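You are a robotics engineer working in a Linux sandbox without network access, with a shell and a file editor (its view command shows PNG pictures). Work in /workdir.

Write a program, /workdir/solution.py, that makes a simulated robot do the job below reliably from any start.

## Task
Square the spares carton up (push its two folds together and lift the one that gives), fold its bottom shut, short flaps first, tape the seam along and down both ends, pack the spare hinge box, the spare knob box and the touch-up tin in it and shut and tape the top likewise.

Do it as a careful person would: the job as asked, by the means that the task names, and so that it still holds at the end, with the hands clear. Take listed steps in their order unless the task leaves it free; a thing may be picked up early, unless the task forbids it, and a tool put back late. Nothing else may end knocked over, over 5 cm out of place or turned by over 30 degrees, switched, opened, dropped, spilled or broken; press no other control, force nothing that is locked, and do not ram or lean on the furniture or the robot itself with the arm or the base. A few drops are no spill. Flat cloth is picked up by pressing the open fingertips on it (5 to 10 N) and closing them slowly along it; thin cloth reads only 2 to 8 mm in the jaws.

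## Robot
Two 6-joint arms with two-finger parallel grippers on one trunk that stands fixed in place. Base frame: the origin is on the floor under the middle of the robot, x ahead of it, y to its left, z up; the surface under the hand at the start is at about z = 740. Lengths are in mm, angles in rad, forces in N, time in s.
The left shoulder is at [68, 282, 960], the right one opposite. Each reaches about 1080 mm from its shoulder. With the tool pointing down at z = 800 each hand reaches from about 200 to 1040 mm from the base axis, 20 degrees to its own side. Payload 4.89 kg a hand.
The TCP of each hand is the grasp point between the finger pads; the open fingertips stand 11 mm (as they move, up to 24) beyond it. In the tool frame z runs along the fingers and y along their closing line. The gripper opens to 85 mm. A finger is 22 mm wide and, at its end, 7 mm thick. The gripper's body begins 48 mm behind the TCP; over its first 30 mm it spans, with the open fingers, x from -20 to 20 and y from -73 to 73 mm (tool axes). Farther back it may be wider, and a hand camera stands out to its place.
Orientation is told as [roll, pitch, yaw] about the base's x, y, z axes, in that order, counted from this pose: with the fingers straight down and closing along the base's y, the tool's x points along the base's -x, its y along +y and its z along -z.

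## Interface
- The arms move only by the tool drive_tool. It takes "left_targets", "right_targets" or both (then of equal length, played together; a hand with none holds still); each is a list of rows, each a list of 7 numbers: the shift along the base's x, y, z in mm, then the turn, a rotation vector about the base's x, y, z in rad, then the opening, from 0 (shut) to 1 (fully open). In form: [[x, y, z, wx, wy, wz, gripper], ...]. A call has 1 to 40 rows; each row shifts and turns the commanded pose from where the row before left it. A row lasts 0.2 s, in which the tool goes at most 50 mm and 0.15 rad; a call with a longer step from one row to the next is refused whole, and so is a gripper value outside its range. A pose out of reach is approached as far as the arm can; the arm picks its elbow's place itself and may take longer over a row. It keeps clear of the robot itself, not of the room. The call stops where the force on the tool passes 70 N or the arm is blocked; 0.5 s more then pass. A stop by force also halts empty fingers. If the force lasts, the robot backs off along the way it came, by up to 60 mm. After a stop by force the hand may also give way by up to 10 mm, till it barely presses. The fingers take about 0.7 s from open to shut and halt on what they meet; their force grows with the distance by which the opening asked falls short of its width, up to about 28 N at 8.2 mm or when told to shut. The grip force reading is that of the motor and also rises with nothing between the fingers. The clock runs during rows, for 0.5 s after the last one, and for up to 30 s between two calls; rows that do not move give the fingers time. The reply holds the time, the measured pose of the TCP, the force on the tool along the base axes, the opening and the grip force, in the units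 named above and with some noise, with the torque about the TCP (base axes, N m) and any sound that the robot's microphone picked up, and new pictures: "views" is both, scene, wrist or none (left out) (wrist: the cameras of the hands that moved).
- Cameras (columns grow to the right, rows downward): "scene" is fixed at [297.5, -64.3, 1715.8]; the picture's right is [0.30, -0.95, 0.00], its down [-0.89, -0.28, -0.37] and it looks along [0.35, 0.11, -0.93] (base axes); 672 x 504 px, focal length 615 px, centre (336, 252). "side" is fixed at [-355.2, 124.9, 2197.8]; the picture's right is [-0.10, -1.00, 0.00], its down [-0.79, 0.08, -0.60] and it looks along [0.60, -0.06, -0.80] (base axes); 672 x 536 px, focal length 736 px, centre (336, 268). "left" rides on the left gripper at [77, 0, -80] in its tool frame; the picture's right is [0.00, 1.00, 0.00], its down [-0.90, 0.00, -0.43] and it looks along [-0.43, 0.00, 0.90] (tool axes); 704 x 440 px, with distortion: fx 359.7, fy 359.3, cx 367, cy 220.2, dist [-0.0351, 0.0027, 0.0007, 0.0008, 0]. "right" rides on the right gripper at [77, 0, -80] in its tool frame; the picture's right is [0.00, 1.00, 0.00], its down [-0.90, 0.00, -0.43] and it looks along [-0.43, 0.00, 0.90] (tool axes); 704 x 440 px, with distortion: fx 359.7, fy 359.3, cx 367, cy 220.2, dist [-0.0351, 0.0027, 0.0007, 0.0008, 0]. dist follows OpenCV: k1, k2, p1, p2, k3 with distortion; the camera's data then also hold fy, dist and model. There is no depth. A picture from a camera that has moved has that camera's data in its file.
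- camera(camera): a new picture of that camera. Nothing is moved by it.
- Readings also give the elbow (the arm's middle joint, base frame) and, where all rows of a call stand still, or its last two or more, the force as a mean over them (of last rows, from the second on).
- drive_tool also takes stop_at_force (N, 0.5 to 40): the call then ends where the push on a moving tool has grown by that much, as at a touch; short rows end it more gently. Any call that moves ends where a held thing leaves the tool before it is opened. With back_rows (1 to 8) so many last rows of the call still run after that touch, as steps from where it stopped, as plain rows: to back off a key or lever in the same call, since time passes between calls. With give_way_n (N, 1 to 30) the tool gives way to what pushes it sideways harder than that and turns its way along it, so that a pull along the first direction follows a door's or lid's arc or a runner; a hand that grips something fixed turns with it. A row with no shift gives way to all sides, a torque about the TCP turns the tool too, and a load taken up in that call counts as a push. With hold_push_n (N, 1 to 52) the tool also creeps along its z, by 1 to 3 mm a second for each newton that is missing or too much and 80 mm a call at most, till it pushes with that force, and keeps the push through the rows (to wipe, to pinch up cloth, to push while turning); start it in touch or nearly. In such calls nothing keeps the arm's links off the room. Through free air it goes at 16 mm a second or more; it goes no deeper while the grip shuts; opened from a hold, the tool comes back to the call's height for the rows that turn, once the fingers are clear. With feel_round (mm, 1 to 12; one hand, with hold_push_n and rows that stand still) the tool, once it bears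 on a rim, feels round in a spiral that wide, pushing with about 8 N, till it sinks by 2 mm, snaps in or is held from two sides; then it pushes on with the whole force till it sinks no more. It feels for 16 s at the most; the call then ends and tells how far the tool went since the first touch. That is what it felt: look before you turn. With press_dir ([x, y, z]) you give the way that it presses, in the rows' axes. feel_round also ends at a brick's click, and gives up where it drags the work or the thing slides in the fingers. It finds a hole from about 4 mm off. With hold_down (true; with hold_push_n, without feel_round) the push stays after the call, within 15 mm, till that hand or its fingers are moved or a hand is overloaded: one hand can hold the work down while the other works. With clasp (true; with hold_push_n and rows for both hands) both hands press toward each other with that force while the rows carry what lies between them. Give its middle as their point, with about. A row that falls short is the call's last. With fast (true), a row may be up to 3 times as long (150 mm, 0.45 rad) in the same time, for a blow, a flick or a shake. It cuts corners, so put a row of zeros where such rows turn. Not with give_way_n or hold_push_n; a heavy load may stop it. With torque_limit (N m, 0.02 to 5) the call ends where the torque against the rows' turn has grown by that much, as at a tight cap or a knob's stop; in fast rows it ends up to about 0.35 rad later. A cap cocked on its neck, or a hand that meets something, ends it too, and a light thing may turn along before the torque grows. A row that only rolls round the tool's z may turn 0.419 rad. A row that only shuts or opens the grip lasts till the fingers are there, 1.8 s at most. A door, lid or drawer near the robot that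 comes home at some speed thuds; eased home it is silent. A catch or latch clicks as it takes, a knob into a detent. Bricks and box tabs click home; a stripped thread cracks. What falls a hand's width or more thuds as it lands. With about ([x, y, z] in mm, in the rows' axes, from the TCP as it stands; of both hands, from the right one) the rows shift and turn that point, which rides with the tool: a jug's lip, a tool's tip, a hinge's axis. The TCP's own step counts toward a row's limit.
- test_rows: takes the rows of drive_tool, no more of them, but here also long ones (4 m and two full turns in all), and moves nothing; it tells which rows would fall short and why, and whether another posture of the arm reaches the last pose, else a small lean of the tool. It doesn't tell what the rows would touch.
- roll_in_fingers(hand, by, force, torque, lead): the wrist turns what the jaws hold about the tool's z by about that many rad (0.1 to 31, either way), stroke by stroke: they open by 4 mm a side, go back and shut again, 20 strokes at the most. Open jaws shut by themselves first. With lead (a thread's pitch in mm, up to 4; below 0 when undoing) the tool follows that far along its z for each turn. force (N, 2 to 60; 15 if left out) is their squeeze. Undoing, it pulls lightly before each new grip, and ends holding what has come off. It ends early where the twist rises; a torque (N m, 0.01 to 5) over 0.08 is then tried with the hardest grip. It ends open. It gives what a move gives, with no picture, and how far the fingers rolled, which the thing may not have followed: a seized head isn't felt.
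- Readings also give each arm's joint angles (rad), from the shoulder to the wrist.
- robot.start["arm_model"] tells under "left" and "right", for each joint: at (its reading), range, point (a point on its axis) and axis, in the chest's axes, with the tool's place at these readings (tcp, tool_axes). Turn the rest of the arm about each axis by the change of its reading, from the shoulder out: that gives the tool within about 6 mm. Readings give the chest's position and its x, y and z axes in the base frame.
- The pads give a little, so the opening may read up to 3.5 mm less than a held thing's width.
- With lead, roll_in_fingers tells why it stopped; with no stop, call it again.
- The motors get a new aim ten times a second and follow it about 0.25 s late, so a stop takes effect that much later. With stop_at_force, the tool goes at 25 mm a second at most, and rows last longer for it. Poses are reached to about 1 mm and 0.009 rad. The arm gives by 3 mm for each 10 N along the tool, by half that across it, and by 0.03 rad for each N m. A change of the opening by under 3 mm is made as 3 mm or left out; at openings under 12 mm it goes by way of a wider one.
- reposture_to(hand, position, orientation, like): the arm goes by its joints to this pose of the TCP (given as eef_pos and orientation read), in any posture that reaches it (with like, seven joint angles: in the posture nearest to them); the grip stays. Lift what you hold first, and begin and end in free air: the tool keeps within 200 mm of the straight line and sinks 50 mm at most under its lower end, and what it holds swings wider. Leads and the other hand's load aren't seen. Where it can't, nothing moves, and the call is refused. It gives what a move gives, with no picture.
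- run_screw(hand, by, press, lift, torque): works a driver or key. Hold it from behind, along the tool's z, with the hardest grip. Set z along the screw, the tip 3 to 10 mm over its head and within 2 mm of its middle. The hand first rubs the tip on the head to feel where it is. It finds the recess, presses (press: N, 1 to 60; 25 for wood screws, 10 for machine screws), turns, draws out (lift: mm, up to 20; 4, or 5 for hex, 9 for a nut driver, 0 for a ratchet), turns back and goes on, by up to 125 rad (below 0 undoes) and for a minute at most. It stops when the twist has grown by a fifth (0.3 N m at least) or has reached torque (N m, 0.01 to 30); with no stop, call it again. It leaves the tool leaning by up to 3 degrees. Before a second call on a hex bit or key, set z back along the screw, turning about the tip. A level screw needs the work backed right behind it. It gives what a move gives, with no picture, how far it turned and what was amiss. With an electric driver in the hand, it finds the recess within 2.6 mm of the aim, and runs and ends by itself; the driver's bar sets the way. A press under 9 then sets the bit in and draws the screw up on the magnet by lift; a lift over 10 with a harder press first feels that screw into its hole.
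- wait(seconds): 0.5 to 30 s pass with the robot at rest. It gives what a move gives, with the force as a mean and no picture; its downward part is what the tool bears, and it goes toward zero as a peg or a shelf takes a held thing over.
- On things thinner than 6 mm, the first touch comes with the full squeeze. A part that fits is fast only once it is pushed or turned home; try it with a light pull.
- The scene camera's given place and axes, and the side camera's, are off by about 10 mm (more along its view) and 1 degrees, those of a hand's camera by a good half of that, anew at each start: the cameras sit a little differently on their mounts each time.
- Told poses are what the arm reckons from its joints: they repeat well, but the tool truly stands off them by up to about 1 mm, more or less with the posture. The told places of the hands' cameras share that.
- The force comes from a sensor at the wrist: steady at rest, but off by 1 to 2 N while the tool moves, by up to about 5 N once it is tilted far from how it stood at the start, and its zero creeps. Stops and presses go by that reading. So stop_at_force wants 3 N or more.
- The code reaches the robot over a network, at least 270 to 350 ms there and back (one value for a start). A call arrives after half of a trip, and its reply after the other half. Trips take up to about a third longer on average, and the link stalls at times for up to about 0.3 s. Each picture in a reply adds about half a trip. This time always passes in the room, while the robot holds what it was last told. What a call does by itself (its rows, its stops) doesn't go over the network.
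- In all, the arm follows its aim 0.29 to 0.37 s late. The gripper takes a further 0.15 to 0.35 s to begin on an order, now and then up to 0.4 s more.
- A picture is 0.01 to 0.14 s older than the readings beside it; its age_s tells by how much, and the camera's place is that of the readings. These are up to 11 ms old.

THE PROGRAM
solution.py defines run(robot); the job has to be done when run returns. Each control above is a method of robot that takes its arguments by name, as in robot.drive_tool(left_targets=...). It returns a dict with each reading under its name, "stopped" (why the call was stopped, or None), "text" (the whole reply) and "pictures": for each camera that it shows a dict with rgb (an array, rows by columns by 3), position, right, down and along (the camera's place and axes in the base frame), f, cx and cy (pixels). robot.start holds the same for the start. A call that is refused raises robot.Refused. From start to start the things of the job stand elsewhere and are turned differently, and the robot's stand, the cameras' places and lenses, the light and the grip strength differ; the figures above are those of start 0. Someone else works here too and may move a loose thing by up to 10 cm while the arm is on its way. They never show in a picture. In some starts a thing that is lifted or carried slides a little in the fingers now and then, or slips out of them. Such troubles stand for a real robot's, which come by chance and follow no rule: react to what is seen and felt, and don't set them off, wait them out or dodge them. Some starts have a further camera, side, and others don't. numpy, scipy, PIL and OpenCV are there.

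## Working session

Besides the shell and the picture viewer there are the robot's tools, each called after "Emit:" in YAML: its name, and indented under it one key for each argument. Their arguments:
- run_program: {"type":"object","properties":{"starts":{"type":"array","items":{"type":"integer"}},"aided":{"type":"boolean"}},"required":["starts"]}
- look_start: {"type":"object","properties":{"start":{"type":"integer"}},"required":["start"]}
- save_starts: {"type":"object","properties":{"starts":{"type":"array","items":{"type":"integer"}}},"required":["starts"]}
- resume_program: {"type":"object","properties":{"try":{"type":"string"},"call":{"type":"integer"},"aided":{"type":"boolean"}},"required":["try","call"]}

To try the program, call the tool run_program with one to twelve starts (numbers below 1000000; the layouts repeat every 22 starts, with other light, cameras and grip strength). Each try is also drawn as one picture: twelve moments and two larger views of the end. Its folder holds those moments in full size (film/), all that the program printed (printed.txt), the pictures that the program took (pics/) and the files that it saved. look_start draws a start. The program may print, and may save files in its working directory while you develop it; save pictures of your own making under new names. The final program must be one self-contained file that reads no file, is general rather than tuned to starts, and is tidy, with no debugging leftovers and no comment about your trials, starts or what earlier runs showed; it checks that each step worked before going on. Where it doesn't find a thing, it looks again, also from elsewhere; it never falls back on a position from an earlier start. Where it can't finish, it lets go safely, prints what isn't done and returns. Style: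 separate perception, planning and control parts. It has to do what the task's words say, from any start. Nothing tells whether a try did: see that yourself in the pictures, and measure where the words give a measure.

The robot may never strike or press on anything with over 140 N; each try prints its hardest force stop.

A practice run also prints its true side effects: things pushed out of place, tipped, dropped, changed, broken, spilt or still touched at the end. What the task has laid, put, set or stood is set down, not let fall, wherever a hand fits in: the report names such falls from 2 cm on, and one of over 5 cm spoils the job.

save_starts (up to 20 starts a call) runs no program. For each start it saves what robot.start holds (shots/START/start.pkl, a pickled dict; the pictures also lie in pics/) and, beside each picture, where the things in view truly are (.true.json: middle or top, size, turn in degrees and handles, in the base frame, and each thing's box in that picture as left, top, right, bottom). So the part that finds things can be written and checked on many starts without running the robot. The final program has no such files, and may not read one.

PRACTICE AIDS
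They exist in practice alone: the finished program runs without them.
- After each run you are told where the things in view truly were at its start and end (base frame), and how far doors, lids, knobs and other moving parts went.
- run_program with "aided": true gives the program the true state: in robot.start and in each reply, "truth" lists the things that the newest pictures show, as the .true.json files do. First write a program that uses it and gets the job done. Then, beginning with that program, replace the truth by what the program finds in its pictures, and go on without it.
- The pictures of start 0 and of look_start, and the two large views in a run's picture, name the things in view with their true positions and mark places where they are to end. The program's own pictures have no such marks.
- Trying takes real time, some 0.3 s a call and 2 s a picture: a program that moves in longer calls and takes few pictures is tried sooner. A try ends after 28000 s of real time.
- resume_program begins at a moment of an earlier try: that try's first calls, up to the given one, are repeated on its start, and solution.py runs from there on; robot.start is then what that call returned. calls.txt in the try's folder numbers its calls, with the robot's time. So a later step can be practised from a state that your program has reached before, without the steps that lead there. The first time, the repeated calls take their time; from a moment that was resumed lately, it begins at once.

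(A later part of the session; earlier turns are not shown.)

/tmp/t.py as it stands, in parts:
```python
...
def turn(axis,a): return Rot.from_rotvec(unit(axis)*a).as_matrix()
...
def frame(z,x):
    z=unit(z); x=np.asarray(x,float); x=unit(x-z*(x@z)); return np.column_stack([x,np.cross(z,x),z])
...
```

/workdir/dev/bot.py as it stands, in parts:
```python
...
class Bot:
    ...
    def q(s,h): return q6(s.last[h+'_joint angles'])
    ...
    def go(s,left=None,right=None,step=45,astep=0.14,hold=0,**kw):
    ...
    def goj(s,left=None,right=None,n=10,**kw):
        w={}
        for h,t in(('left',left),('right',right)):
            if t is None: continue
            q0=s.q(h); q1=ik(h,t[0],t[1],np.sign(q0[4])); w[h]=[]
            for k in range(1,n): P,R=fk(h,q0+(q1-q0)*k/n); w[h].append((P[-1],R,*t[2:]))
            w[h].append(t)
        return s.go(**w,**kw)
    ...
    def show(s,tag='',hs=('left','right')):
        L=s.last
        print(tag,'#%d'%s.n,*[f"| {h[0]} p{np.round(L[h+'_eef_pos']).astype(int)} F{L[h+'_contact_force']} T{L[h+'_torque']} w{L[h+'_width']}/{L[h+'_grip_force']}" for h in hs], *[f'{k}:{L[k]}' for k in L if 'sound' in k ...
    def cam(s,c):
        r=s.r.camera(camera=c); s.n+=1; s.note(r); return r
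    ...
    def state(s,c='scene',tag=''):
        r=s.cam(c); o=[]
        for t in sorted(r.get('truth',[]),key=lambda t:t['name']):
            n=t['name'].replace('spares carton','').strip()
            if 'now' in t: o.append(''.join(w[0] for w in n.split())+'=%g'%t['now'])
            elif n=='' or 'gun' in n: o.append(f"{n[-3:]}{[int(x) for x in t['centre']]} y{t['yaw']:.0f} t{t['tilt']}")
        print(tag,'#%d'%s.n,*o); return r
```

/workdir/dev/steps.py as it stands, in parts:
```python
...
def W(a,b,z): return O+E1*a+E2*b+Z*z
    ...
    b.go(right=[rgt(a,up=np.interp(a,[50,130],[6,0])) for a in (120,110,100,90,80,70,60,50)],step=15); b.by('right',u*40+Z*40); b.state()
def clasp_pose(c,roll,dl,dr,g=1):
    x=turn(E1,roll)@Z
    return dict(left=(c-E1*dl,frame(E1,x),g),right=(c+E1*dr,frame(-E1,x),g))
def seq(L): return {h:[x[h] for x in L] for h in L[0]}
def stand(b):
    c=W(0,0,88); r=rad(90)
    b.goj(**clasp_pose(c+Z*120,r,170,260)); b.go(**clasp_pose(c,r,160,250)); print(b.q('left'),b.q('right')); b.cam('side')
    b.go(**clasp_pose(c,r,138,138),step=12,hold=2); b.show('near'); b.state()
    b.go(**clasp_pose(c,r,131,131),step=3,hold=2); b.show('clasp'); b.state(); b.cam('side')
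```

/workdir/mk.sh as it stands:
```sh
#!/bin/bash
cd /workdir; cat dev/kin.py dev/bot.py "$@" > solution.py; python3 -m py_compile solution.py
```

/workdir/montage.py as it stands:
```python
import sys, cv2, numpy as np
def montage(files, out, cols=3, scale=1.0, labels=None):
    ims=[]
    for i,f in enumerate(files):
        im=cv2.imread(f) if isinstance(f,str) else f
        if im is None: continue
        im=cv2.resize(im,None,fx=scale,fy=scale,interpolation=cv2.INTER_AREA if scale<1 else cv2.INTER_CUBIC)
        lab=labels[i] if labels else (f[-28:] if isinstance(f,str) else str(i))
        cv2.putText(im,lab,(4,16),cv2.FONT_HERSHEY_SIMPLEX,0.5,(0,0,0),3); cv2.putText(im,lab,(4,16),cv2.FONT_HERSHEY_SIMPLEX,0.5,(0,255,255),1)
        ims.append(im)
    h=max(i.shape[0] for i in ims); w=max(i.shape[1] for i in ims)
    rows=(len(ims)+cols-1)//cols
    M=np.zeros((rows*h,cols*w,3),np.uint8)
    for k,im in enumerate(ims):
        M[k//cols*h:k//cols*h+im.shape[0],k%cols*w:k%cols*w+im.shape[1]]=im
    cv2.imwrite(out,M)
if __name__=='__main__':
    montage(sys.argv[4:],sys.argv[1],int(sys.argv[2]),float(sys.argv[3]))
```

Emit:
resume_program:
  try: "017_start0"
  call: 27
  aided: true

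```text
start 0: the program ran to its end; ended at 106 s after 15 calls; force stops 0; side effects: none; picture: runs/018_start0/film.png
truly, at the start (base frame, mm): spares carton middle [661.0, -25.0, 742.0], turned -45.0 degrees; spare hinge box middle [373.0, 82.0, 760.0], turned -129.0 degrees; spares carton inside top [630.0, -56.0, 828.0], turned -45.0 degrees; spare knob box middle [511.0, 282.0, 760.0], turned -81.0 degrees; touch-up tin middle [511.0, 137.0, 761.0], turned 68.0 degrees; spares carton back bottom flap middle [715.0, -211.0, 752.0], turned to 0.0 degrees (shut 90.0, open 0.0); spares carton back wall middle [781.0, -145.0, 752.0], turned to 178.0 degrees (shut 90.0, open 0.0); spares carton front bottom flap middle [595.0, -91.0, 742.0], turned to 0.0 degrees (shut 90.0, open 0.0); spares carton left bottom flap middle [573.0, -64.0, 749.0], turned to 0.0 degrees (shut 90.0, open 0.0); spares carton back top flap middle [848.0, -79.0, 752.0], turned to 0.0 degrees (shut 90.0, open 0.0); spares carton left wall middle [636.0, 0.0, 749.0], turned to 2.0 degrees (shut 90.0, open 0.0); red tape gun middle [976.0, -327.0, 769.0], turned 55.0 degrees; spares carton front top flap middle [727.0, 42.0, 742.0], turned to 0.0 degrees (shut 90.0, open 0.0); spares carton left top flap middle [700.0, 64.0, 749.0], turned to 0.0 degrees (shut 90.0, open 0.0)
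truly, at the end (base frame, mm): spares carton middle [541.0, 11.0, 742.0], turned -90.0 degrees; spare hinge box middle [668.0, 382.0, 760.0], turned -45.0 degrees; spares carton inside top [496.0, 11.0, 828.0], turned -90.0 degrees; spare knob box middle [794.0, 509.0, 760.0], turned -45.0 degrees; touch-up tin middle [731.0, 446.0, 761.0], turned 69.0 degrees; spares carton right wall middle [541.0, -146.0, 820.0], turned to 65.4 degrees (shut 90.0, open 0.0); spares carton left wall middle [541.0, 97.0, 822.0], turned to 65.4 degrees (shut 90.0, open 0.0); spares carton right bottom flap middle [451.0, -146.0, 820.0], turned to -0.0 degrees (shut 90.0, open 0.0); spares carton right top flap middle [631.0, -146.0, 820.0], turned to -0.0 degrees (shut 90.0, open 0.0); spares carton left top flap middle [630.0, 98.0, 822.0], turned to -0.0 degrees (shut 90.0, open 0.0); spares carton left bottom flap middle [451.0, 97.0, 822.0], turned to -0.0 degrees (shut 90.0, open 0.0); spares carton back wall middle [541.0, -60.0, 900.0], turned to 114.6 degrees (shut 90.0, open 0.0); spares carton back bottom flap middle [447.0, -60.0, 900.0], turned to 0.0 degrees (shut 90.0, open 0.0); spares carton back top flap middle [635.0, -59.0, 900.0], turned to 0.0 degrees (shut 90.0, open 0.0); spares carton front top flap middle [635.0, 11.0, 742.0], turned to 0.1 degrees (shut 90.0, open 0.0); spares carton front bottom flap middle [447.0, 11.0, 742.0], turned to 0.0 degrees (shut 90.0, open 0.0)
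truly, parts that move: spares carton back bottom flap turns from 90 (shut) to 0 (open) degrees: 0 at the start, 0 to 0 on the way, 0 at the end; spares carton back wall turns from 90 (shut) to 0 (open) degrees: 178 at the start, 52.9 to 178 on the way, 114.6 at the end; spares carton front bottom flap turns from 90 (shut) to 0 (open) degrees: 0 at the start, 0 to 0 on the way, 0 at the end; spares carton left bottom flap turns from 90 (shut) to 0 (open) degrees: 0 at the start, 0 to 0 on the way, -0 at the end; spares carton back top flap turns from 90 (shut) to 0 (open) degrees: 0 at the start, 0 to 0 on the way, 0 at the end; spares carton left wall turns from 90 (shut) to 0 (open) degrees: 2 at the start, 2 to 127.1 on the way, 65.4 at the end; spares carton front top flap turns from 90 (shut) to 0 (open) degrees: 0 at the start, 0 to 0.1 on the way, 0.1 at the end; spares carton left top flap turns from 90 (shut) to 0 (open) degrees: 0 at the start, 0 to 0 on the way, -0 at the end
100 #1 | l p[540 146 767] F[1.0, 0.1, -1.4] T[0.11, 0.13, -0.06] w34.8/0.1 | r p[539 -94 930] F[0.3, -0.6, 2.4] T[-0.14, 0.03, -0.04] w34.1/0.5
130 #3 | r p[539 -13 893] F[0.5, 0.0, 0.8] T[-0.11, 0.13, -0.08] w34.1/0.6
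 #4 [541, 11, 742] y-90 t0 bbf=0 btf=0 bw=52.9 fbf=0 ftf=0.1 lbf=-0 ltf=-0 lw=127.1 rbf=-0 rtf=-0 rw=127.1
 #7 [541, 11, 742] y-90 t0 bbf=0 btf=0 bw=114.6 fbf=0 ftf=0.1 lbf=-0 ltf=-0 lw=65.4 rbf=-0 rtf=-0 rw=65.4
STOP stopped in row 3 (left hand): the arm was blocked (forearm on something outside); the commanded pose is now the measured one
[-0.26  0.64  1.93  0.97  0.26 -1.6 ] [-0.43  0.67  1.91  0.99  0.44 -1.59]
STOP stopped in row 6 (left hand): the arm was blocked (forearm on something outside); the commanded pose is now the measured one
near #11 | l p[545 158 863] F[2.1, -0.3, 2.3] T[0.32, 0.04, -0.27] w85.2/0.0 | r p[ 539 -212  850] F[-1.6, 1.2, 2.4] T[-0.33, -0.02, -0.17] w85.2/0.0
 #12 [541, 11, 742] y-90 t0 bbf=0 btf=0 bw=114.6 fbf=0 ftf=0.1 lbf=-0 ltf=-0 lw=65.4 rbf=-0 rtf=-0 rw=65.4
STOP stopped in row 6 (left hand): the arm was blocked (forearm on something outside); the commanded pose is now the measured one
clasp #13 | l p[548 156 874] F[2.2, -0.3, 1.6] T[0.2, 0.06, -0.28] w85.2/0.0 | r p[ 540 -201  846] F[-1.0, 1.2, 2.7] T[-0.39, -0.02, -0.08] w85.2/0.0
 #14 [541, 11, 742] y-90 t0 bbf=0 btf=0 bw=114.6 fbf=0 ftf=0.1 lbf=-0 ltf=-0 lw=65.4 rbf=-0 rtf=-0 rw=65.4
```

```bash
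cd /workdir && ls runs/018_start0/pics runs/018_start0/film; python3 montage.py v/a.png 2 1.0 $(ls runs/018_start0/pics/*side.png | tail -1) $(ls runs/018_start0/pics/*scene.png | tail -1) $(ls runs/018_start0/film/*.png | tail -2)
```

```text
runs/018_start0/film:
00_0s.png
01_13s.png
02_18s.png
03_31s.png
04_46s.png
05_61s.png
06_67s.png
07_85s.png
08_90s.png
09_97s.png
10_102s.png
11_106s.png

runs/018_start0/pics:
044_scene.json
044_scene.png
048_scene.json
048_scene.png
052_side.json
052_side.png
054_scene.json
054_scene.png
056_scene.json
056_scene.png
057_side.json
057_side.png
```

View /workdir/v/a.png

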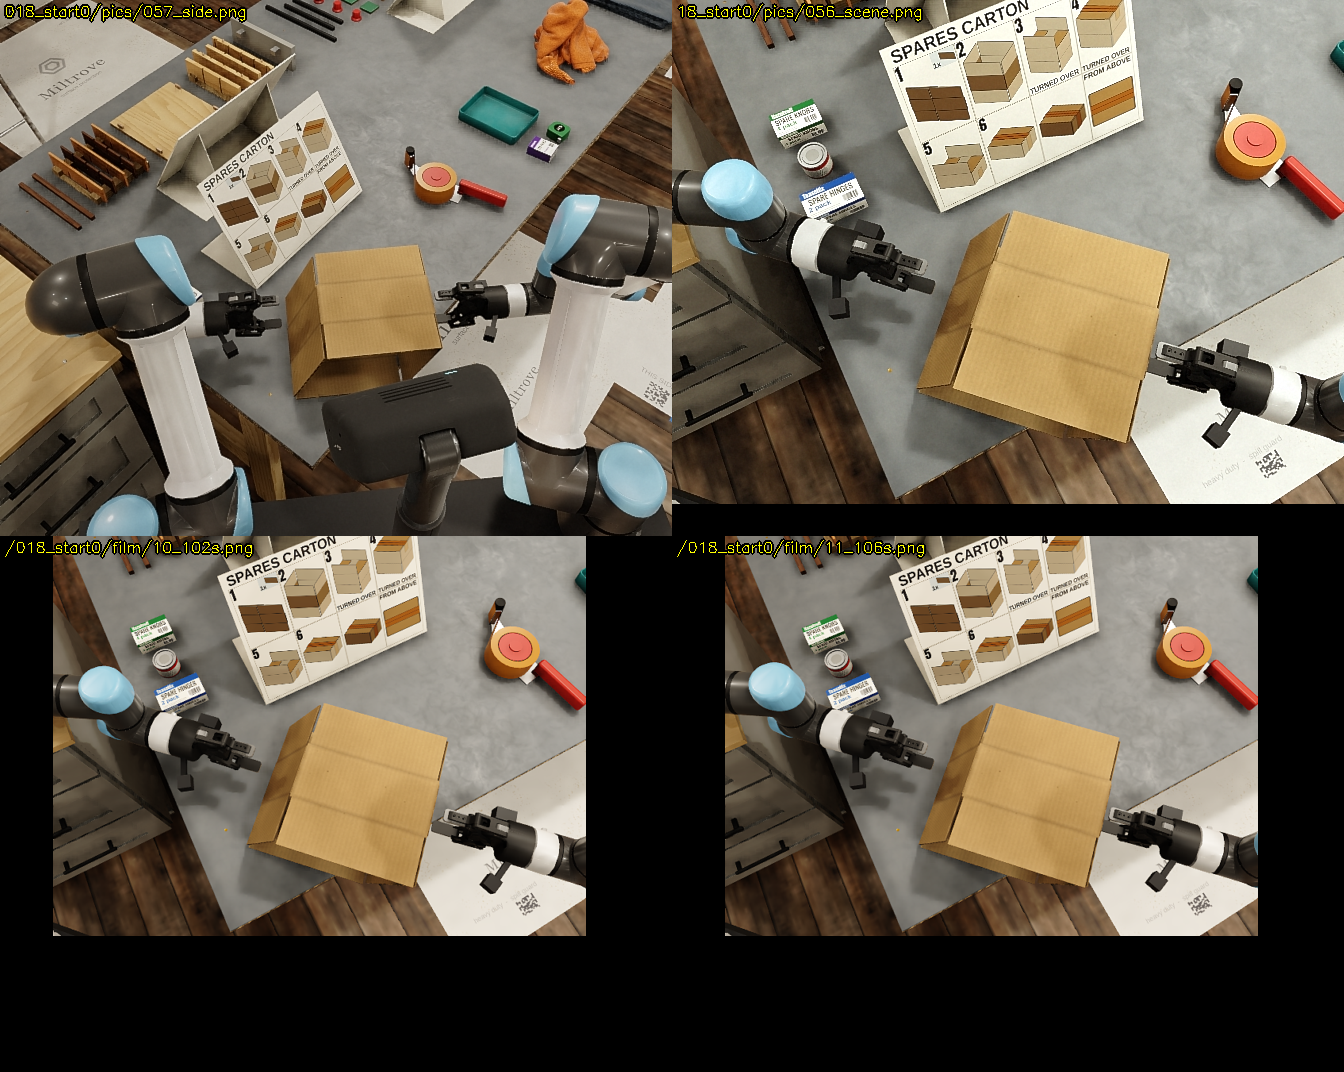

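```bash
cd /workdir
python3 - <<'E'
import re
s=open('dev/steps.py').read()
s=s[:s.index('def clasp_pose')]+'''def seq(L): return {h:[x[h] for x in L] for h in L[0]}
def clasp_pose(c,az,dl,dr,g=.8,lam=rad(38),back=0):
    r=turn(E1,az)@Z; o={}
    for h,sg,d in(('left',-1,dl),('right',1,dr)):
        R=frame(-r*np.cos(lam)-sg*E1*np.sin(lam),sg*E1); o[h]=(c+sg*E1*d-R[:,2]*(17+back)+R[:,0]*11,R,g)
    return o
def stand(b):
    c=W(0,0,88); a0=rad(45)
    b.goj(**clasp_pose(c,a0,150,215,back=100)); b.go(**clasp_pose(c,a0,140,205)); print(b.q('left'),b.q('right')); b.cam('side')
    b.go(**clasp_pose(c,a0,130,130),step=12,hold=2); b.show('near'); b.state()
    b.go(**clasp_pose(c,a0,123,123),step=3,hold=2); b.show('clasp'); b.state()
    b.go(**clasp_pose(c,a0,120.5,120.5),step=3,hold=2); b.show('clasp'); b.state(); b.cam('side')
    b.go(**seq([clasp_pose(W(0,0,z),rad(a),120.5,120.5) for a,z in ((45,150),(30,170),(15,180),(0,180),(-15,180),(-30,170),(-45,150))]),step=20,astep=.1); b.show('up'); b.state()
    b.go(**clasp_pose(W(0,0,136),-a0,120.5,120.5),step=4,hold=2); b.show('down'); b.state()
    b.go(**clasp_pose(W(0,0,136),-a0,150,150),step=5); b.go(**clasp_pose(W(0,0,136),-a0,170,170,back=100)); b.state(); b.cam('side')
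'''
open('dev/steps.py','w').write(s)
E
cat > dev/e12.py <<'E'
def run(robot):
    b=Bot(robot); stand(b)
E
./mk.sh dev/steps.py dev/e12.py; sed -n 28,36p runs/018_start0/calls.txt
```

```text
28 77.5 s drive_tool
29 79.9 s drive_tool
30 84.7 s drive_tool
31 85.1 s camera
32 90.3 s drive_tool
33 91.7 s drive_tool
34 92.0 s camera
35 97.3 s drive_tool
36 99.7 s drive_tool
```

Emit:
resume_program:
  try: "018_start0"
  call: 33
  aided: true

```text
start 0: the program ran to its end; ended at 119 s after 18 calls; force stops 0; side effects: none; picture: runs/019_start0/film.png
truly, at the start (base frame, mm): spares carton middle [661.0, -25.0, 742.0], turned -45.0 degrees; spare hinge box middle [373.0, 82.0, 760.0], turned -129.0 degrees; spares carton inside top [630.0, -56.0, 828.0], turned -45.0 degrees; spare knob box middle [511.0, 282.0, 760.0], turned -81.0 degrees; touch-up tin middle [511.0, 137.0, 761.0], turned 68.0 degrees; spares carton back bottom flap middle [715.0, -211.0, 752.0], turned to 0.0 degrees (shut 90.0, open 0.0); spares carton back wall middle [781.0, -145.0, 752.0], turned to 178.0 degrees (shut 90.0, open 0.0); spares carton front bottom flap middle [595.0, -91.0, 742.0], turned to 0.0 degrees (shut 90.0, open 0.0); spares carton left bottom flap middle [573.0, -64.0, 749.0], turned to 0.0 degrees (shut 90.0, open 0.0); spares carton back top flap middle [848.0, -79.0, 752.0], turned to 0.0 degrees (shut 90.0, open 0.0); spares carton left wall middle [636.0, 0.0, 749.0], turned to 2.0 degrees (shut 90.0, open 0.0); red tape gun middle [976.0, -327.0, 769.0], turned 55.0 degrees; spares carton front top flap middle [727.0, 42.0, 742.0], turned to 0.0 degrees (shut 90.0, open 0.0); spares carton left top flap middle [700.0, 64.0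, 749.0], turned to 0.0 degrees (shut 90.0, open 0.0)
truly, at the end (base frame, mm): spares carton middle [452.0, 1.0, 876.0], turned -89.0 degrees; spare hinge box middle [668.0, 382.0, 760.0], turned -45.0 degrees; spares carton inside top [539.0, 2.0, 921.0], turned -89.0 degrees; spare knob box middle [794.0, 509.0, 760.0], turned -45.0 degrees; touch-up tin middle [731.0, 446.0, 761.0], turned 69.0 degrees; spares carton right bottom flap middle [540.0, -122.0, 966.0], turned to -0.0 degrees (shut 90.0, open 0.0); spares carton left bottom flap middle [538.0, 121.0, 966.0], turned to -0.0 degrees (shut 90.0, open 0.0); spares carton right wall middle [540.0, -122.0, 876.0], turned to 88.1 degrees (shut 90.0, open 0.0); spares carton left wall middle [538.0, 121.0, 876.0], turned to 88.1 degrees (shut 90.0, open 0.0); spares carton right top flap middle [540.0, -122.0, 787.0], turned to -0.0 degrees (shut 90.0, open 0.0); spares carton left top flap middle [538.0, 121.0, 787.0], turned to -0.0 degrees (shut 90.0, open 0.0); spares carton back bottom flap middle [626.0, -2.0, 970.0], turned to 0.0 degrees (shut 90.0, open 0.0); spares carton back wall middle [626.0, -2.0, 876.0], turned to 91.9 degrees (shut 90.0, open 0.0); spares carton front bottom flap middle [452.0, 1.0, 970.0], turned to 0.0 degrees (shut 90.0, open 0.0); spares carton back top flap middle [626.0, -2.0, 783.0], turned to -0.1 degrees (shut 90.0, open 0.0); spares carton front top flap middle [452.0, 1.0, 783.0], turned to 0.3 degrees (shut 90.0, open 0.0)
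truly, parts that move: spares carton back bottom flap turns from 90 (shut) to 0 (open) degrees: 0 at the start, 0 to 0 on the way, 0 at the end; spares carton back wall turns from 90 (shut) to 0 (open) degrees: 178 at the start, 52.9 to 178 on the way, 91.9 at the end; spares carton front bottom flap turns from 90 (shut) to 0 (open) degrees: 0 at the start, 0 to 0 on the way, 0 at the end; spares carton left bottom flap turns from 90 (shut) to 0 (open) degrees: 0 at the start, 0 to 0 on the way, -0 at the end; spares carton back top flap turns from 90 (shut) to 0 (open) degrees: 0 at the start, -0.1 to 0 on the way, -0.1 at the end; spares carton left wall turns from 90 (shut) to 0 (open) degrees: 2 at the start, 2 to 127.1 on the way, 88.1 at the end; spares carton front top flap turns from 90 (shut) to 0 (open) degrees: 0 at the start, 0 to 0.3 on the way, 0.3 at the end; spares carton left top flap turns from 90 (shut) to 0 (open) degrees: 0 at the start, 0 to 0 on the way, -0 at the end
[-0.06  0.67  2.48  3.9   0.87 -1.63] [-0.27  0.63  2.55  3.77  0.73 -1.85]
near #4 | l p[535 149 833] F[-0.1, 3.6, 3.6] T[0.26, 0.29, -0.11] w69.1/0.6 | r p[ 536 -150  834] F[-0.4, -3.9, 2.5] T[0.03, 0.06, -0.08] w68.4/1.0
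 #5 [540, 24, 742] y-89 t0 bbf=0 btf=0 bw=106 fbf=0 ftf=0.1 lbf=-0 ltf=-0 lw=74 rbf=-0 rtf=-0 rw=74
clasp #6 | l p[536 142 833] F[0.8, 4.1, 2.0] T[0.21, 0.25, -0.18] w69.1/1.0 | r p[ 536 -144  834] F[-0.2, -3.7, 3.3] T[-0.01, 0.08, -0.08] w68.4/1.1
 #7 [541, 4, 742] y-89 t0 bbf=0 btf=0 bw=92.9 fbf=0 ftf=0.1 lbf=-0 ltf=-0 lw=87.1 rbf=-0 rtf=-0 rw=87.1
clasp #8 | l p[536 141 833] F[0.5, 9.9, 1.4] T[0.13, 0.25, -0.03] w69.1/1.0 | r p[ 536 -143  834] F[-0.7, -10.2, 1.8] T[-0.03, 0.04, -0.17] w68.4/1.7
 #9 [542, 2, 742] y-89 t0 bbf=0 btf=0 bw=91.9 fbf=0 ftf=0.1 lbf=-0 ltf=-0 lw=88.1 rbf=-0 rtf=-0 rw=88.1
up #11 | l p[545 141 895] F[1.9, 10.9, 1.0] T[0.1, 0.04, -0.13] w69.1/0.8 | r p[ 546 -143  895] F[0.8, -8.8, -0.5] T[-0.24, 0.0, 0.21] w68.4/1.2
 #12 [453, 2, 889] y-90 t90 bbf=0 btf=0 bw=91.8 fbf=0 ftf=0.1 lbf=-0 ltf=-0 lw=88.2 rbf=-0 rtf=-0 rw=88.2
down #13 | l p[546 141 882] F[1.5, 10.1, 2.7] T[0.04, 0.09, -0.25] w69.1/1.7 | r p[ 546 -143  882] F[1.4, -6.3, 4.4] T[-0.24, -0.16, 0.18] w69.1/3.1
 #14 [453, 2, 878] y-90 t90 bbf=0 btf=-0.1 bw=91.2 fbf=0 ftf=0.3 lbf=-0 ltf=-0 lw=88.8 rbf=-0 rtf=-0 rw=88.8
STOP stopped in row 3 (right hand): the held thing left the tool; the commanded pose is now the measured one
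 #17 [452, 1, 876] y-89 t90 bbf=0 btf=-0.1 bw=91.9 fbf=0 ftf=0.3 lbf=-0 ltf=-0 lw=88.1 rbf=-0 rtf=-0 rw=88.1
```

```bash
cd /workdir; tail -4 runs/019_start0/calls.txt; python3 montage.py v/a.png 2 1.0 $(ls runs/019_start0/pics/*side.png | tail -1) $(ls runs/019_start0/pics/*scene.png | tail -1)
```

```text
48 116.3 s drive_tool
49 117.9 s drive_tool
50 118.2 s camera
51 118.6 s camera
```

View /workdir/v/a.png

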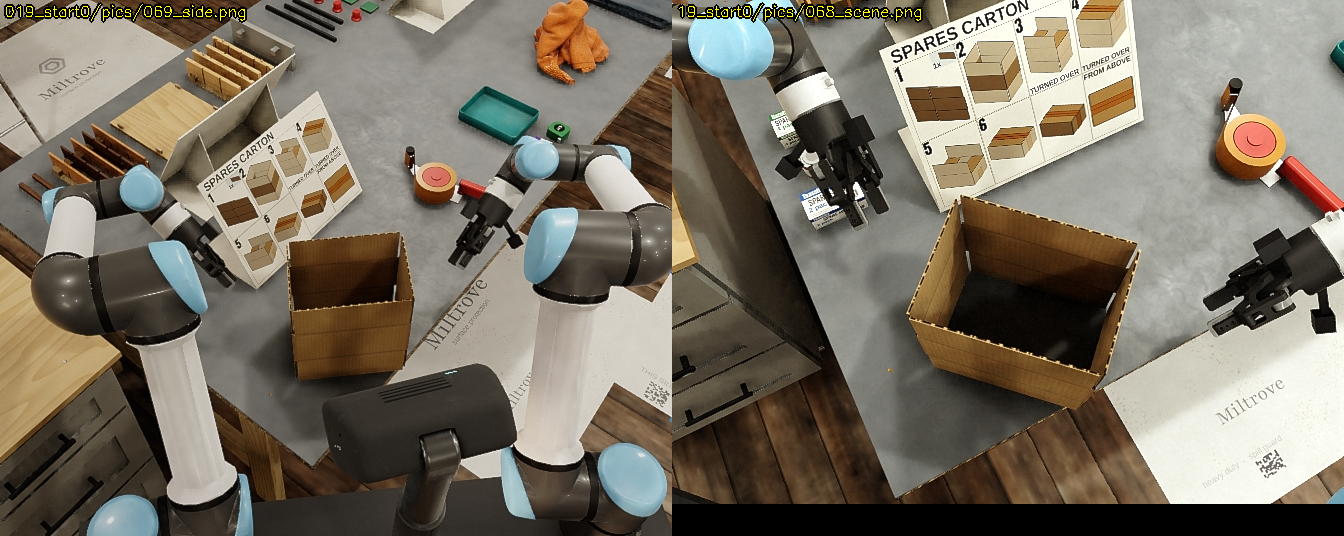

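```bash
cd /workdir && cat >> dev/steps.py <<'E'
def tip_on(p,n,R,tip=23):
    s=np.clip(-(n@R[:,0])*6,-1,1); return p-R[:,2]*tip-R[:,0]*11*s
def short_pose(H,phi,r=55,off=3.5,g=.4,lean=rad(25)):
    o={}
    for h,sg in(('left',-1),('right',1)):
        out=sg*E1; d=Z*np.cos(rad(phi))-out*np.sin(rad(phi)); n=out*np.cos(rad(phi))+Z*np.sin(rad(phi))
        R=frame(-Z*np.cos(lean)-out*np.sin(lean),out); o[h]=(tip_on(H+out*120+d*r+n*off,n,R),R,g)
    return o
E
cat > dev/e13.py <<'E'
def run(robot):
    b=Bot(robot); H=W(0,0,183); 
    b.goj(**short_pose(H+Z*40,0,off=40)); b.go(**short_pose(H,0,off=15))
    b.go(**seq([short_pose(H,a) for a in (0,15,30,45)]),step=10,hold=2); b.show('45'); b.state()
    b.go(**seq([short_pose(H,a) for a in (60,75,90)]),step=10,hold=2); b.show('90'); b.state()
    b.go(**seq([short_pose(H,a) for a in (75,60,45,30,15)]),step=15,hold=2); b.state()
    b.go(**seq([short_pose(H,a) for a in (30,45,60,75,90)]),step=15)
    for A in (100,110,120,135,150):
        r=b.go(**short_pose(H,A),step=5,hold=2,stop_at_force=10); b.show(str(A)); b.state()
        if r['stopped']: break
    b.go(**seq([short_pose(H,a) for a in (A-15,90,75,60,45,30,15)]),step=15,hold=2); b.state(); b.cam('side')
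E
./mk.sh dev/steps.py dev/e13.py
```

```text
(no output)
```

Emit:
resume_program:
  try: "019_start0"
  call: 49
  aided: true

```text
start 0: the program ran to its end; ended at 151 s after 22 calls; force stops 0; side effects: none; picture: runs/020_start0/film.png
truly, at the start (base frame, mm): spares carton middle [661.0, -25.0, 742.0], turned -45.0 degrees; spare hinge box middle [373.0, 82.0, 760.0], turned -129.0 degrees; spares carton inside top [630.0, -56.0, 828.0], turned -45.0 degrees; spare knob box middle [511.0, 282.0, 760.0], turned -81.0 degrees; touch-up tin middle [511.0, 137.0, 761.0], turned 68.0 degrees; spares carton back bottom flap middle [715.0, -211.0, 752.0], turned to 0.0 degrees (shut 90.0, open 0.0); spares carton back wall middle [781.0, -145.0, 752.0], turned to 178.0 degrees (shut 90.0, open 0.0); spares carton front bottom flap middle [595.0, -91.0, 742.0], turned to 0.0 degrees (shut 90.0, open 0.0); spares carton left bottom flap middle [573.0, -64.0, 749.0], turned to 0.0 degrees (shut 90.0, open 0.0); spares carton back top flap middle [848.0, -79.0, 752.0], turned to 0.0 degrees (shut 90.0, open 0.0); spares carton left wall middle [636.0, 0.0, 749.0], turned to 2.0 degrees (shut 90.0, open 0.0); red tape gun middle [976.0, -327.0, 769.0], turned 55.0 degrees; spares carton front top flap middle [727.0, 42.0, 742.0], turned to 0.0 degrees (shut 90.0, open 0.0); spares carton left top flap middle [700.0, 64.0, 749.0], turned to 0.0 degrees (shut 90.0, open 0.0)
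truly, at the end (base frame, mm): spares carton middle [452.0, 0.0, 876.0], turned -89.0 degrees; spare hinge box middle [668.0, 382.0, 760.0], turned -45.0 degrees; spares carton inside top [538.0, 2.0, 921.0], turned -89.0 degrees; touch-up tin middle [731.0, 446.0, 761.0], turned 69.0 degrees; spares carton left bottom flap middle [536.0, 79.0, 929.0], turned to 81.8 degrees (shut 90.0, open 0.0); spares carton right bottom flap middle [541.0, -79.0, 929.0], turned to 82.0 degrees (shut 90.0, open 0.0); spares carton left wall middle [536.0, 122.0, 876.0], turned to 88.7 degrees (shut 90.0, open 0.0); spares carton right wall middle [541.0, -122.0, 876.0], turned to 88.7 degrees (shut 90.0, open 0.0); spares carton back bottom flap middle [625.0, 0.0, 970.0], turned to 0.0 degrees (shut 90.0, open 0.0); spares carton front bottom flap middle [452.0, 0.0, 970.0], turned to 0.0 degrees (shut 90.0, open 0.0); spares carton back wall middle [625.0, 0.0, 876.0], turned to 91.3 degrees (shut 90.0, open 0.0); spares carton left top flap middle [536.0, 122.0, 787.0], turned to -0.0 degrees (shut 90.0, open 0.0); spares carton right top flap middle [541.0, -122.0, 787.0], turned to -0.0 degrees (shut 90.0, open 0.0); spares carton back top flap middle [625.0, 0.0, 783.0], turned to 0.4 degrees (shut 90.0, open 0.0); spares carton front top flap middle [452.0, 0.0, 783.0], turned to 1.0 degrees (shut 90.0, open 0.0); carton leaflet middle [925.0, 119.0, 873.0], turned -45.0 degrees
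truly, parts that move: spares carton back bottom flap turns from 90 (shut) to 0 (open) degrees: 0 at the start, 0 to 0 on the way, 0 at the end; spares carton back wall turns from 90 (shut) to 0 (open) degrees: 178 at the start, 90.6 to 178 on the way, 91.3 at the end; spares carton front bottom flap turns from 90 (shut) to 0 (open) degrees: 0 at the start, 0 to 0 on the way, 0 at the end; spares carton left bottom flap turns from 90 (shut) to 0 (open) degrees: 0 at the start, 0 to 145.3 on the way, 81.8 at the end; spares carton back top flap turns from 90 (shut) to 0 (open) degrees: 0 at the start, -0.1 to 0.6 on the way, 0.4 at the end; spares carton left wall turns from 90 (shut) to 0 (open) degrees: 2 at the start, 2 to 89.4 on the way, 88.7 at the end; spares carton front top flap turns from 90 (shut) to 0 (open) degrees: 0 at the start, 0 to 1.1 on the way, 1 at the end; spares carton left top flap turns from 90 (shut) to 0 (open) degrees: 0 at the start, 0 to 0 on the way, -0 at the end
45 #3 | l p[540 104 981] F[1.4, 6.1, 1.9] T[-0.01, 0.2, -0.07] w34.8/0.1 | r p[ 540 -105  981] F[0.6, -5.5, 1.6] T[-0.03, -0.02, 0.01] w34.1/0.0
 #4 [452, 0, 876] y-89 t90 bbf=0 btf=0.2 bw=90.6 fbf=0 ftf=0.5 lbf=43.5 ltf=-0 lw=89.4 rbf=43.1 rw=89.4
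90 #5 | l p[540  65 954] F[1.6, 2.3, 4.1] T[0.08, 0.1, -0.02] w34.8/0.4 | r p[541 -65 954] F[-0.5, -2.6, 4.3] T[-0.06, -0.03, 0.02] w34.1/0.9
 #6 [452, 0, 876] y-89 t90 bbf=0 btf=0.5 bw=90.7 fbf=0 ftf=0.7 lbf=86.9 ltf=-0 lw=89.3 rbf=86 rw=89.3
 #8 [452, 0, 876] y-89 t90 bbf=0 btf=0.3 bw=90.7 fbf=0 ftf=1 lbf=45.5 ltf=-0 lw=89.3 rbf=45.1 rw=89.3
100 #10 | l p[540  64 944] F[0.6, 1.7, 4.6] T[0.08, 0.1, 0.0] w34.8/0.6 | r p[541 -65 945] F[-0.6, -1.2, 4.6] T[-0.13, -0.03, 0.02] w34.1/0.9
 #11 [452, 0, 876] y-89 t90 bbf=0 btf=0.6 bw=91.1 fbf=0 ftf=0.7 lbf=96.3 ltf=-0 lw=88.9 rbf=95.6 rw=88.9
110 #12 | l p[540  66 934] F[1.6, -0.7, 4.3] T[0.12, 0.11, -0.02] w34.8/0.4 | r p[540 -67 935] F[0.4, 1.6, 4.0] T[-0.06, -0.01, 0.01] w34.1/0.1
 #13 [452, 0, 876] y-89 t90 bbf=0 btf=0.2 bw=91.1 fbf=0 ftf=1.1 lbf=106.3 ltf=-0 lw=88.9 rbf=105.7 rw=88.9
120 #14 | l p[540  69 925] F[0.5, -1.7, 3.6] T[0.1, 0.05, 0.01] w34.8/0.4 | r p[540 -70 926] F[0.4, 1.2, 3.7] T[0.01, 0.03, 0.03] w34.1/0.8
 #15 [452, 0, 876] y-89 t90 bbf=0 btf=0.4 bw=91.1 fbf=0 ftf=1 lbf=115.6 ltf=-0 lw=88.9 rbf=115.1 rw=88.9
135 #16 | l p[540  77 912] F[1.3, -3.8, 2.8] T[0.15, 0.07, -0.05] w34.3/0.6 | r p[540 -78 913] F[-0.5, 2.5, 2.7] T[0.04, 0.0, 0.01] w34.1/0.0
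 #17 [452, 0, 876] y-89 t90 bbf=0 btf=0.3 bw=91.2 fbf=0 ftf=1 lbf=130.8 ltf=-0 lw=88.8 rbf=130.4 rw=88.8
150 #18 | l p[539  88 902] F[0.9, -4.1, 1.3] T[0.08, 0.08, -0.06] w34.3/0.5 | r p[540 -89 902] F[-0.5, 3.1, 2.2] T[-0.04, 0.03, 0.03] w34.1/0.0
 #19 [452, 0, 876] y-89 t90 bbf=0 btf=0.3 bw=91.3 fbf=0 ftf=1 lbf=145.3 ltf=-0 lw=88.7 rbf=146.1 rw=88.7
 #21 [452, 0, 876] y-89 t90 bbf=0 btf=0.4 bw=91.3 fbf=0 ftf=1 lbf=81.8 ltf=-0 lw=88.7 rbf=82 rw=88.7
```

```bash
cd /workdir; tail -4 runs/020_start0/calls.txt; cat >> dev/steps.py <<'E'
def long_pose(H,phi,r=60,off=3.5,g=.4,lean=rad(20),side=rad(15),e=55):
    o={}
    for h,sg in(('left',-1),('right',1)):
        out=sg*E2; d=Z*np.cos(rad(phi))-out*np.sin(rad(phi)); n=out*np.cos(rad(phi))+Z*np.sin(rad(phi))
        R=frame(-Z*np.cos(lean)-out*np.sin(lean),out); o[h]=(tip_on(H+sg*E1*e+out*85+d*r+n*off,n,R),R,g)
    return o
def hold_pose(H,z,e=-70,lean=rad(30),g=.8):
    R=frame(-Z*np.cos(lean)+E1*np.sin(lean),-E1); return (tip_on(H+E1*e+Z*z,Z,R,17),R,g)
E
cat > dev/e14.py <<'E'
def run(robot):
    b=Bot(robot); H=W(0,-1,187); 
    b.go(**short_pose(H+Z*70,0,off=20))
    b.goj(**long_pose(H+Z*70,0,off=25,e=110)); print(b.q('left'),b.q('right')); b.go(**long_pose(H,0,off=15,e=70)); b.cam('side')
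    for A in ((0,5,10),(20,30),(45,60),(75,88)):
        b.go(**seq([long_pose(H,a,e=70) for a in A]),step=8,hold=2); b.show(str(A[-1])); b.state()
    b.cam('side')
    b.go(**seq([long_pose(H,a,e=70) for a in (75,60,45,30)]),step=15); b.state()
    b.go(**long_pose(H+Z*60,30,e=200)); b.goj(left=hold_pose(H,90)); b.cam('side')
    b.go(left=hold_pose(H,10),step=10,hold=2); b.show('10'); b.state()
    b.go(left=hold_pose(H,2),step=4,hold=2); b.show('2'); b.state(); b.cam('side')
E
./mk.sh dev/steps.py dev/e14.py
```

```text
68 146.6 s camera
69 150.4 s drive_tool
70 150.7 s camera
71 151.1 s camera
```

Emit:
resume_program:
  try: "020_start0"
  call: 69
  aided: true

```text
start 0: the program ran to its end; ended at 187 s after 23 calls; force stops 0; side effects: spares carton front bottom is still touched; picture: runs/021_start0/film.png
truly, at the start (base frame, mm): spares carton middle [661.0, -25.0, 742.0], turned -45.0 degrees; spare hinge box middle [373.0, 82.0, 760.0], turned -129.0 degrees; spares carton inside top [630.0, -56.0, 828.0], turned -45.0 degrees; spare knob box middle [511.0, 282.0, 760.0], turned -81.0 degrees; touch-up tin middle [511.0, 137.0, 761.0], turned 68.0 degrees; spares carton back bottom flap middle [715.0, -211.0, 752.0], turned to 0.0 degrees (shut 90.0, open 0.0); spares carton back wall middle [781.0, -145.0, 752.0], turned to 178.0 degrees (shut 90.0, open 0.0); spares carton front bottom flap middle [595.0, -91.0, 742.0], turned to 0.0 degrees (shut 90.0, open 0.0); spares carton left bottom flap middle [573.0, -64.0, 749.0], turned to 0.0 degrees (shut 90.0, open 0.0); spares carton back top flap middle [848.0, -79.0, 752.0], turned to 0.0 degrees (shut 90.0, open 0.0); spares carton left wall middle [636.0,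 0.0, 749.0], turned to 2.0 degrees (shut 90.0, open 0.0); red tape gun middle [976.0, -327.0, 769.0], turned 55.0 degrees; spares carton front top flap middle [727.0, 42.0, 742.0], turned to 0.0 degrees (shut 90.0, open 0.0); spares carton left top flap middle [700.0, 64.0, 749.0], turned to 0.0 degrees (shut 90.0, open 0.0)
truly, at the end (base frame, mm): spares carton middle [464.0, 49.0, 876.0], turned -124.0 degrees; spare hinge box middle [668.0, 382.0, 760.0], turned -45.0 degrees; spares carton inside top [537.0, 1.0, 921.0], turned -124.0 degrees; spare knob box middle [794.0, 509.0, 760.0], turned -45.0 degrees; spares carton left bottom flap middle [580.0, 66.0, 925.0], turned to 88.0 degrees (shut 90.0, open 0.0); spares carton front bottom flap middle [494.0, 29.0, 951.0], turned to 56.6 degrees (shut 90.0, open 0.0); spares carton left wall middle [604.0, 101.0, 876.0], turned to 89.5 degrees (shut 90.0, open 0.0); spares carton back bottom flap middle [588.0, -35.0, 963.0], turned to 33.8 degrees (shut 90.0, open 0.0); spares carton right bottom flap middle [493.0, -65.0, 925.0], turned to 87.5 degrees (shut 90.0, open 0.0); spares carton back wall middle [608.0, -49.0, 877.0], turned to 90.5 degrees (shut 90.0, open 0.0); spares carton left top flap middle [604.0, 101.0, 786.0], turned to -0.0 degrees (shut 90.0, open 0.0); spares carton front top flap middle [466.0, 48.0, 783.0], turned to 2.7 degrees (shut 90.0, open 0.0); spares carton right wall middle [469.0, -101.0, 876.0], turned to 89.5 degrees (shut 90.0, open 0.0); spares carton back top flap middle [608.0, -48.0, 783.0], turned to 0.5 degrees (shut 90.0, open 0.0); spares carton right top flap middle [468.0, -101.0, 787.0], turned to -0.0 degrees (shut 90.0, open 0.0); carton leaflet middle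 [925.0, 119.0, 873.0], turned -45.0 degrees
truly, parts that move: spares carton back bottom flap turns from 90 (shut) to 0 (open) degrees: 0 at the start, 0 to 66.1 on the way, 33.8 at the end; spares carton back wall turns from 90 (shut) to 0 (open) degrees: 178 at the start, 88.6 to 178 on the way, 90.5 at the end; spares carton front bottom flap turns from 90 (shut) to 0 (open) degrees: 0 at the start, 0 to 65.7 on the way, 56.6 at the end; spares carton left bottom flap turns from 90 (shut) to 0 (open) degrees: 0 at the start, 0 to 145.3 on the way, 88 at the end; spares carton back top flap turns from 90 (shut) to 0 (open) degrees: 0 at the start, -0.1 to 0.6 on the way, 0.5 at the end; spares carton left wall turns from 90 (shut) to 0 (open) degrees: 2 at the start, 2 to 91.4 on the way, 89.5 at the end; spares carton front top flap turns from 90 (shut) to 0 (open) degrees: 0 at the start, 0 to 2.7 on the way, 2.7 at the end; spares carton left top flap turns from 90 (shut) to 0 (open) degrees: 0 at the start, 0 to 0 on the way, -0 at the end
[ 0.53 -0.2   2.04  2.14  1.75  0.5 ] [ 0.24  0.66  0.81  1.13  1.49 -2.92]
10 #5 | l p[ 442   69 1005] F[-4.2, 1.4, 0.7] T[0.05, 0.0, -0.03] w34.3/0.1 | r p[ 636  -72 1005] F[4.4, -0.4, 0.5] T[-0.14, 0.09, 0.02] w33.6/0.1
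 #6 [452, 3, 876] y-94 t90 bbf=6.2 btf=0.3 bw=88.6 fbf=6.3 ftf=0.9 lbf=81.9 ltf=-0 lw=91.4 rbf=82 rtf=-0 rw=91.4
30 #7 | l p[462  70 998] F[-4.2, 2.6, 1.5] T[0.04, -0.02, 0.03] w36.5/0.0 | r p[615 -72 999] F[4.8, -2.0, 0.1] T[-0.11, 0.14, 0.07] w36.0/0.0
 #8 [456, 25, 876] y-108 t90 bbf=10.6 btf=0.3 bw=89.1 fbf=10.7 ftf=0.9 lbf=82 ltf=-0 lw=90.9 rbf=82.1 rtf=-0 rw=90.9
60 #9 | l p[482  69 987] F[-17.9, 3.5, 20.6] T[0.18, -0.18, 0.14] w39.1/5.2 | r p[598 -72 988] F[18.0, 0.4, 17.7] T[-0.02, 0.27, -0.04] w37.9/3.6
 #10 [460, 34, 876] y-114 t90 bbf=22.8 btf=0.5 bw=90.1 fbf=22.8 ftf=0.1 lbf=83.3 ltf=-0 lw=89.9 rbf=83.3 rtf=-0 rw=89.9
88 #11 | l p[516  69 962] F[-5.7, 0.2, 8.5] T[-0.05, -0.14, -0.02] w37.7/0.5 | r p[564 -71 962] F[5.7, 1.7, 6.6] T[-0.14, 0.13, 0.05] w36.7/1.0
 #12 [467, 47, 876] y-123 t90 bbf=66 btf=0.4 bw=90.9 fbf=65.6 ftf=0 lbf=88.7 ltf=-0 lw=89.1 rbf=88.7 rtf=-0 rw=89.1
STOP stopped in row 3 (left hand): the held thing left the tool; the commanded pose is now the measured one
 #15 [466, 46, 876] y-123 t90 bbf=41.6 btf=0.3 bw=90.5 fbf=41.1 ftf=0.3 lbf=87 ltf=-0 lw=89.5 rbf=87 rtf=-0 rw=89.5
10 #19 | l p[539  68 964] F[0.0, -1.4, 18.4] T[0.32, 0.75, -0.19] w70.8/8.3 | r p[ 615 -201 1058] F[0.5, 1.0, -0.6] T[-0.16, 0.09, 0.05] w33.1/0.0
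 #20 [466, 48, 876] y-124 t90 bbf=33.8 btf=0.6 bw=90.4 fbf=47 ftf=1.3 lbf=87.3 ltf=-0 lw=89.6 rbf=86.8 rtf=-0 rw=89.6
2 #21 | l p[539  68 959] F[-0.5, -3.1, 24.6] T[0.31, 1.07, -0.48] w73.7/13.8 | r p[ 615 -201 1058] F[0.5, 1.2, -0.4] T[-0.19, 0.09, 0.07] w33.1/0.1
 #22 [464, 49, 876] y-124 t90 bbf=33.8 btf=0.5 bw=90.5 fbf=56.6 ftf=2.7 lbf=88 ltf=-0 lw=89.5 rbf=87.5 rtf=-0 rw=89.5
```

```bash
cd /workdir
python3 - <<'E'
s=open('dev/steps.py').read()
s=s.replace("def short_pose(H,phi,r=55,off=3.5,g=.4,lean=rad(25)):\n    o={}","def short_pose(H,phi,r=55,off=3.5,g=.6):\n    o={}; lean=rad(np.interp(phi,[120,170],[25,0]))")
s=s.replace("def long_pose(H,phi,r=60,off=3.5,g=.4,lean=rad(20),side=rad(15),e=55):","def long_pose(H,phi,r=58,off=3.5,g=1,lean=rad(25),e=0):")
s=s.replace("o[h]=(tip_on(H+sg*E1*e+out*85+d*r+n*off,n,R),R,g)","o[h]=(tip_on(H+sg*E1*e+out*85+d*r+n*off,n,R,11),R,g)")
open('dev/steps.py','w').write(s)
E
cat > dev/e14.py <<'E'
def run(robot):
    b=Bot(robot); H=W(0,-1,183)
    b.go(**seq([short_pose(H,a) for a in (45,75,90,105,120,135,150)]),step=15)
    for A in (160,168):
        r=b.go(**short_pose(H,A),step=5,hold=2,stop_at_force=10); b.show(str(A)); b.state()
    b.go(**seq([short_pose(H,a) for a in (150,135,120,105,90,75)]),step=15); b.state()
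    H=W(0,-1,187); b.go(**short_pose(H+Z*70,0,off=20))
    b.goj(**long_pose(H+Z*70,0,off=25,e=110)); b.go(**long_pose(H,0,off=15)); print(b.q('left'),b.q('right')); b.cam('side')
    for A in ((0,5,10),(20,30),(45,60),(75,88)):
        b.go(**seq([long_pose(H,a) for a in A]),step=8,hold=2); b.show(str(A[-1])); b.state()
    b.cam('side')
    for a in (75,60,45,30): b.go(**long_pose(H,a),step=15)
    b.state()
    b.go(**long_pose(H+Z*60,30,e=200)); b.goj(left=hold_pose(H,90)); b.cam('side')
    b.go(left=hold_pose(H,10),step=10,hold=2); b.show('10'); b.state()
    b.go(left=hold_pose(H,2),step=4,hold=2); b.show('2'); b.state(); b.cam('side')
E
./mk.sh dev/steps.py dev/e14.py
```

```text
(no output)
```

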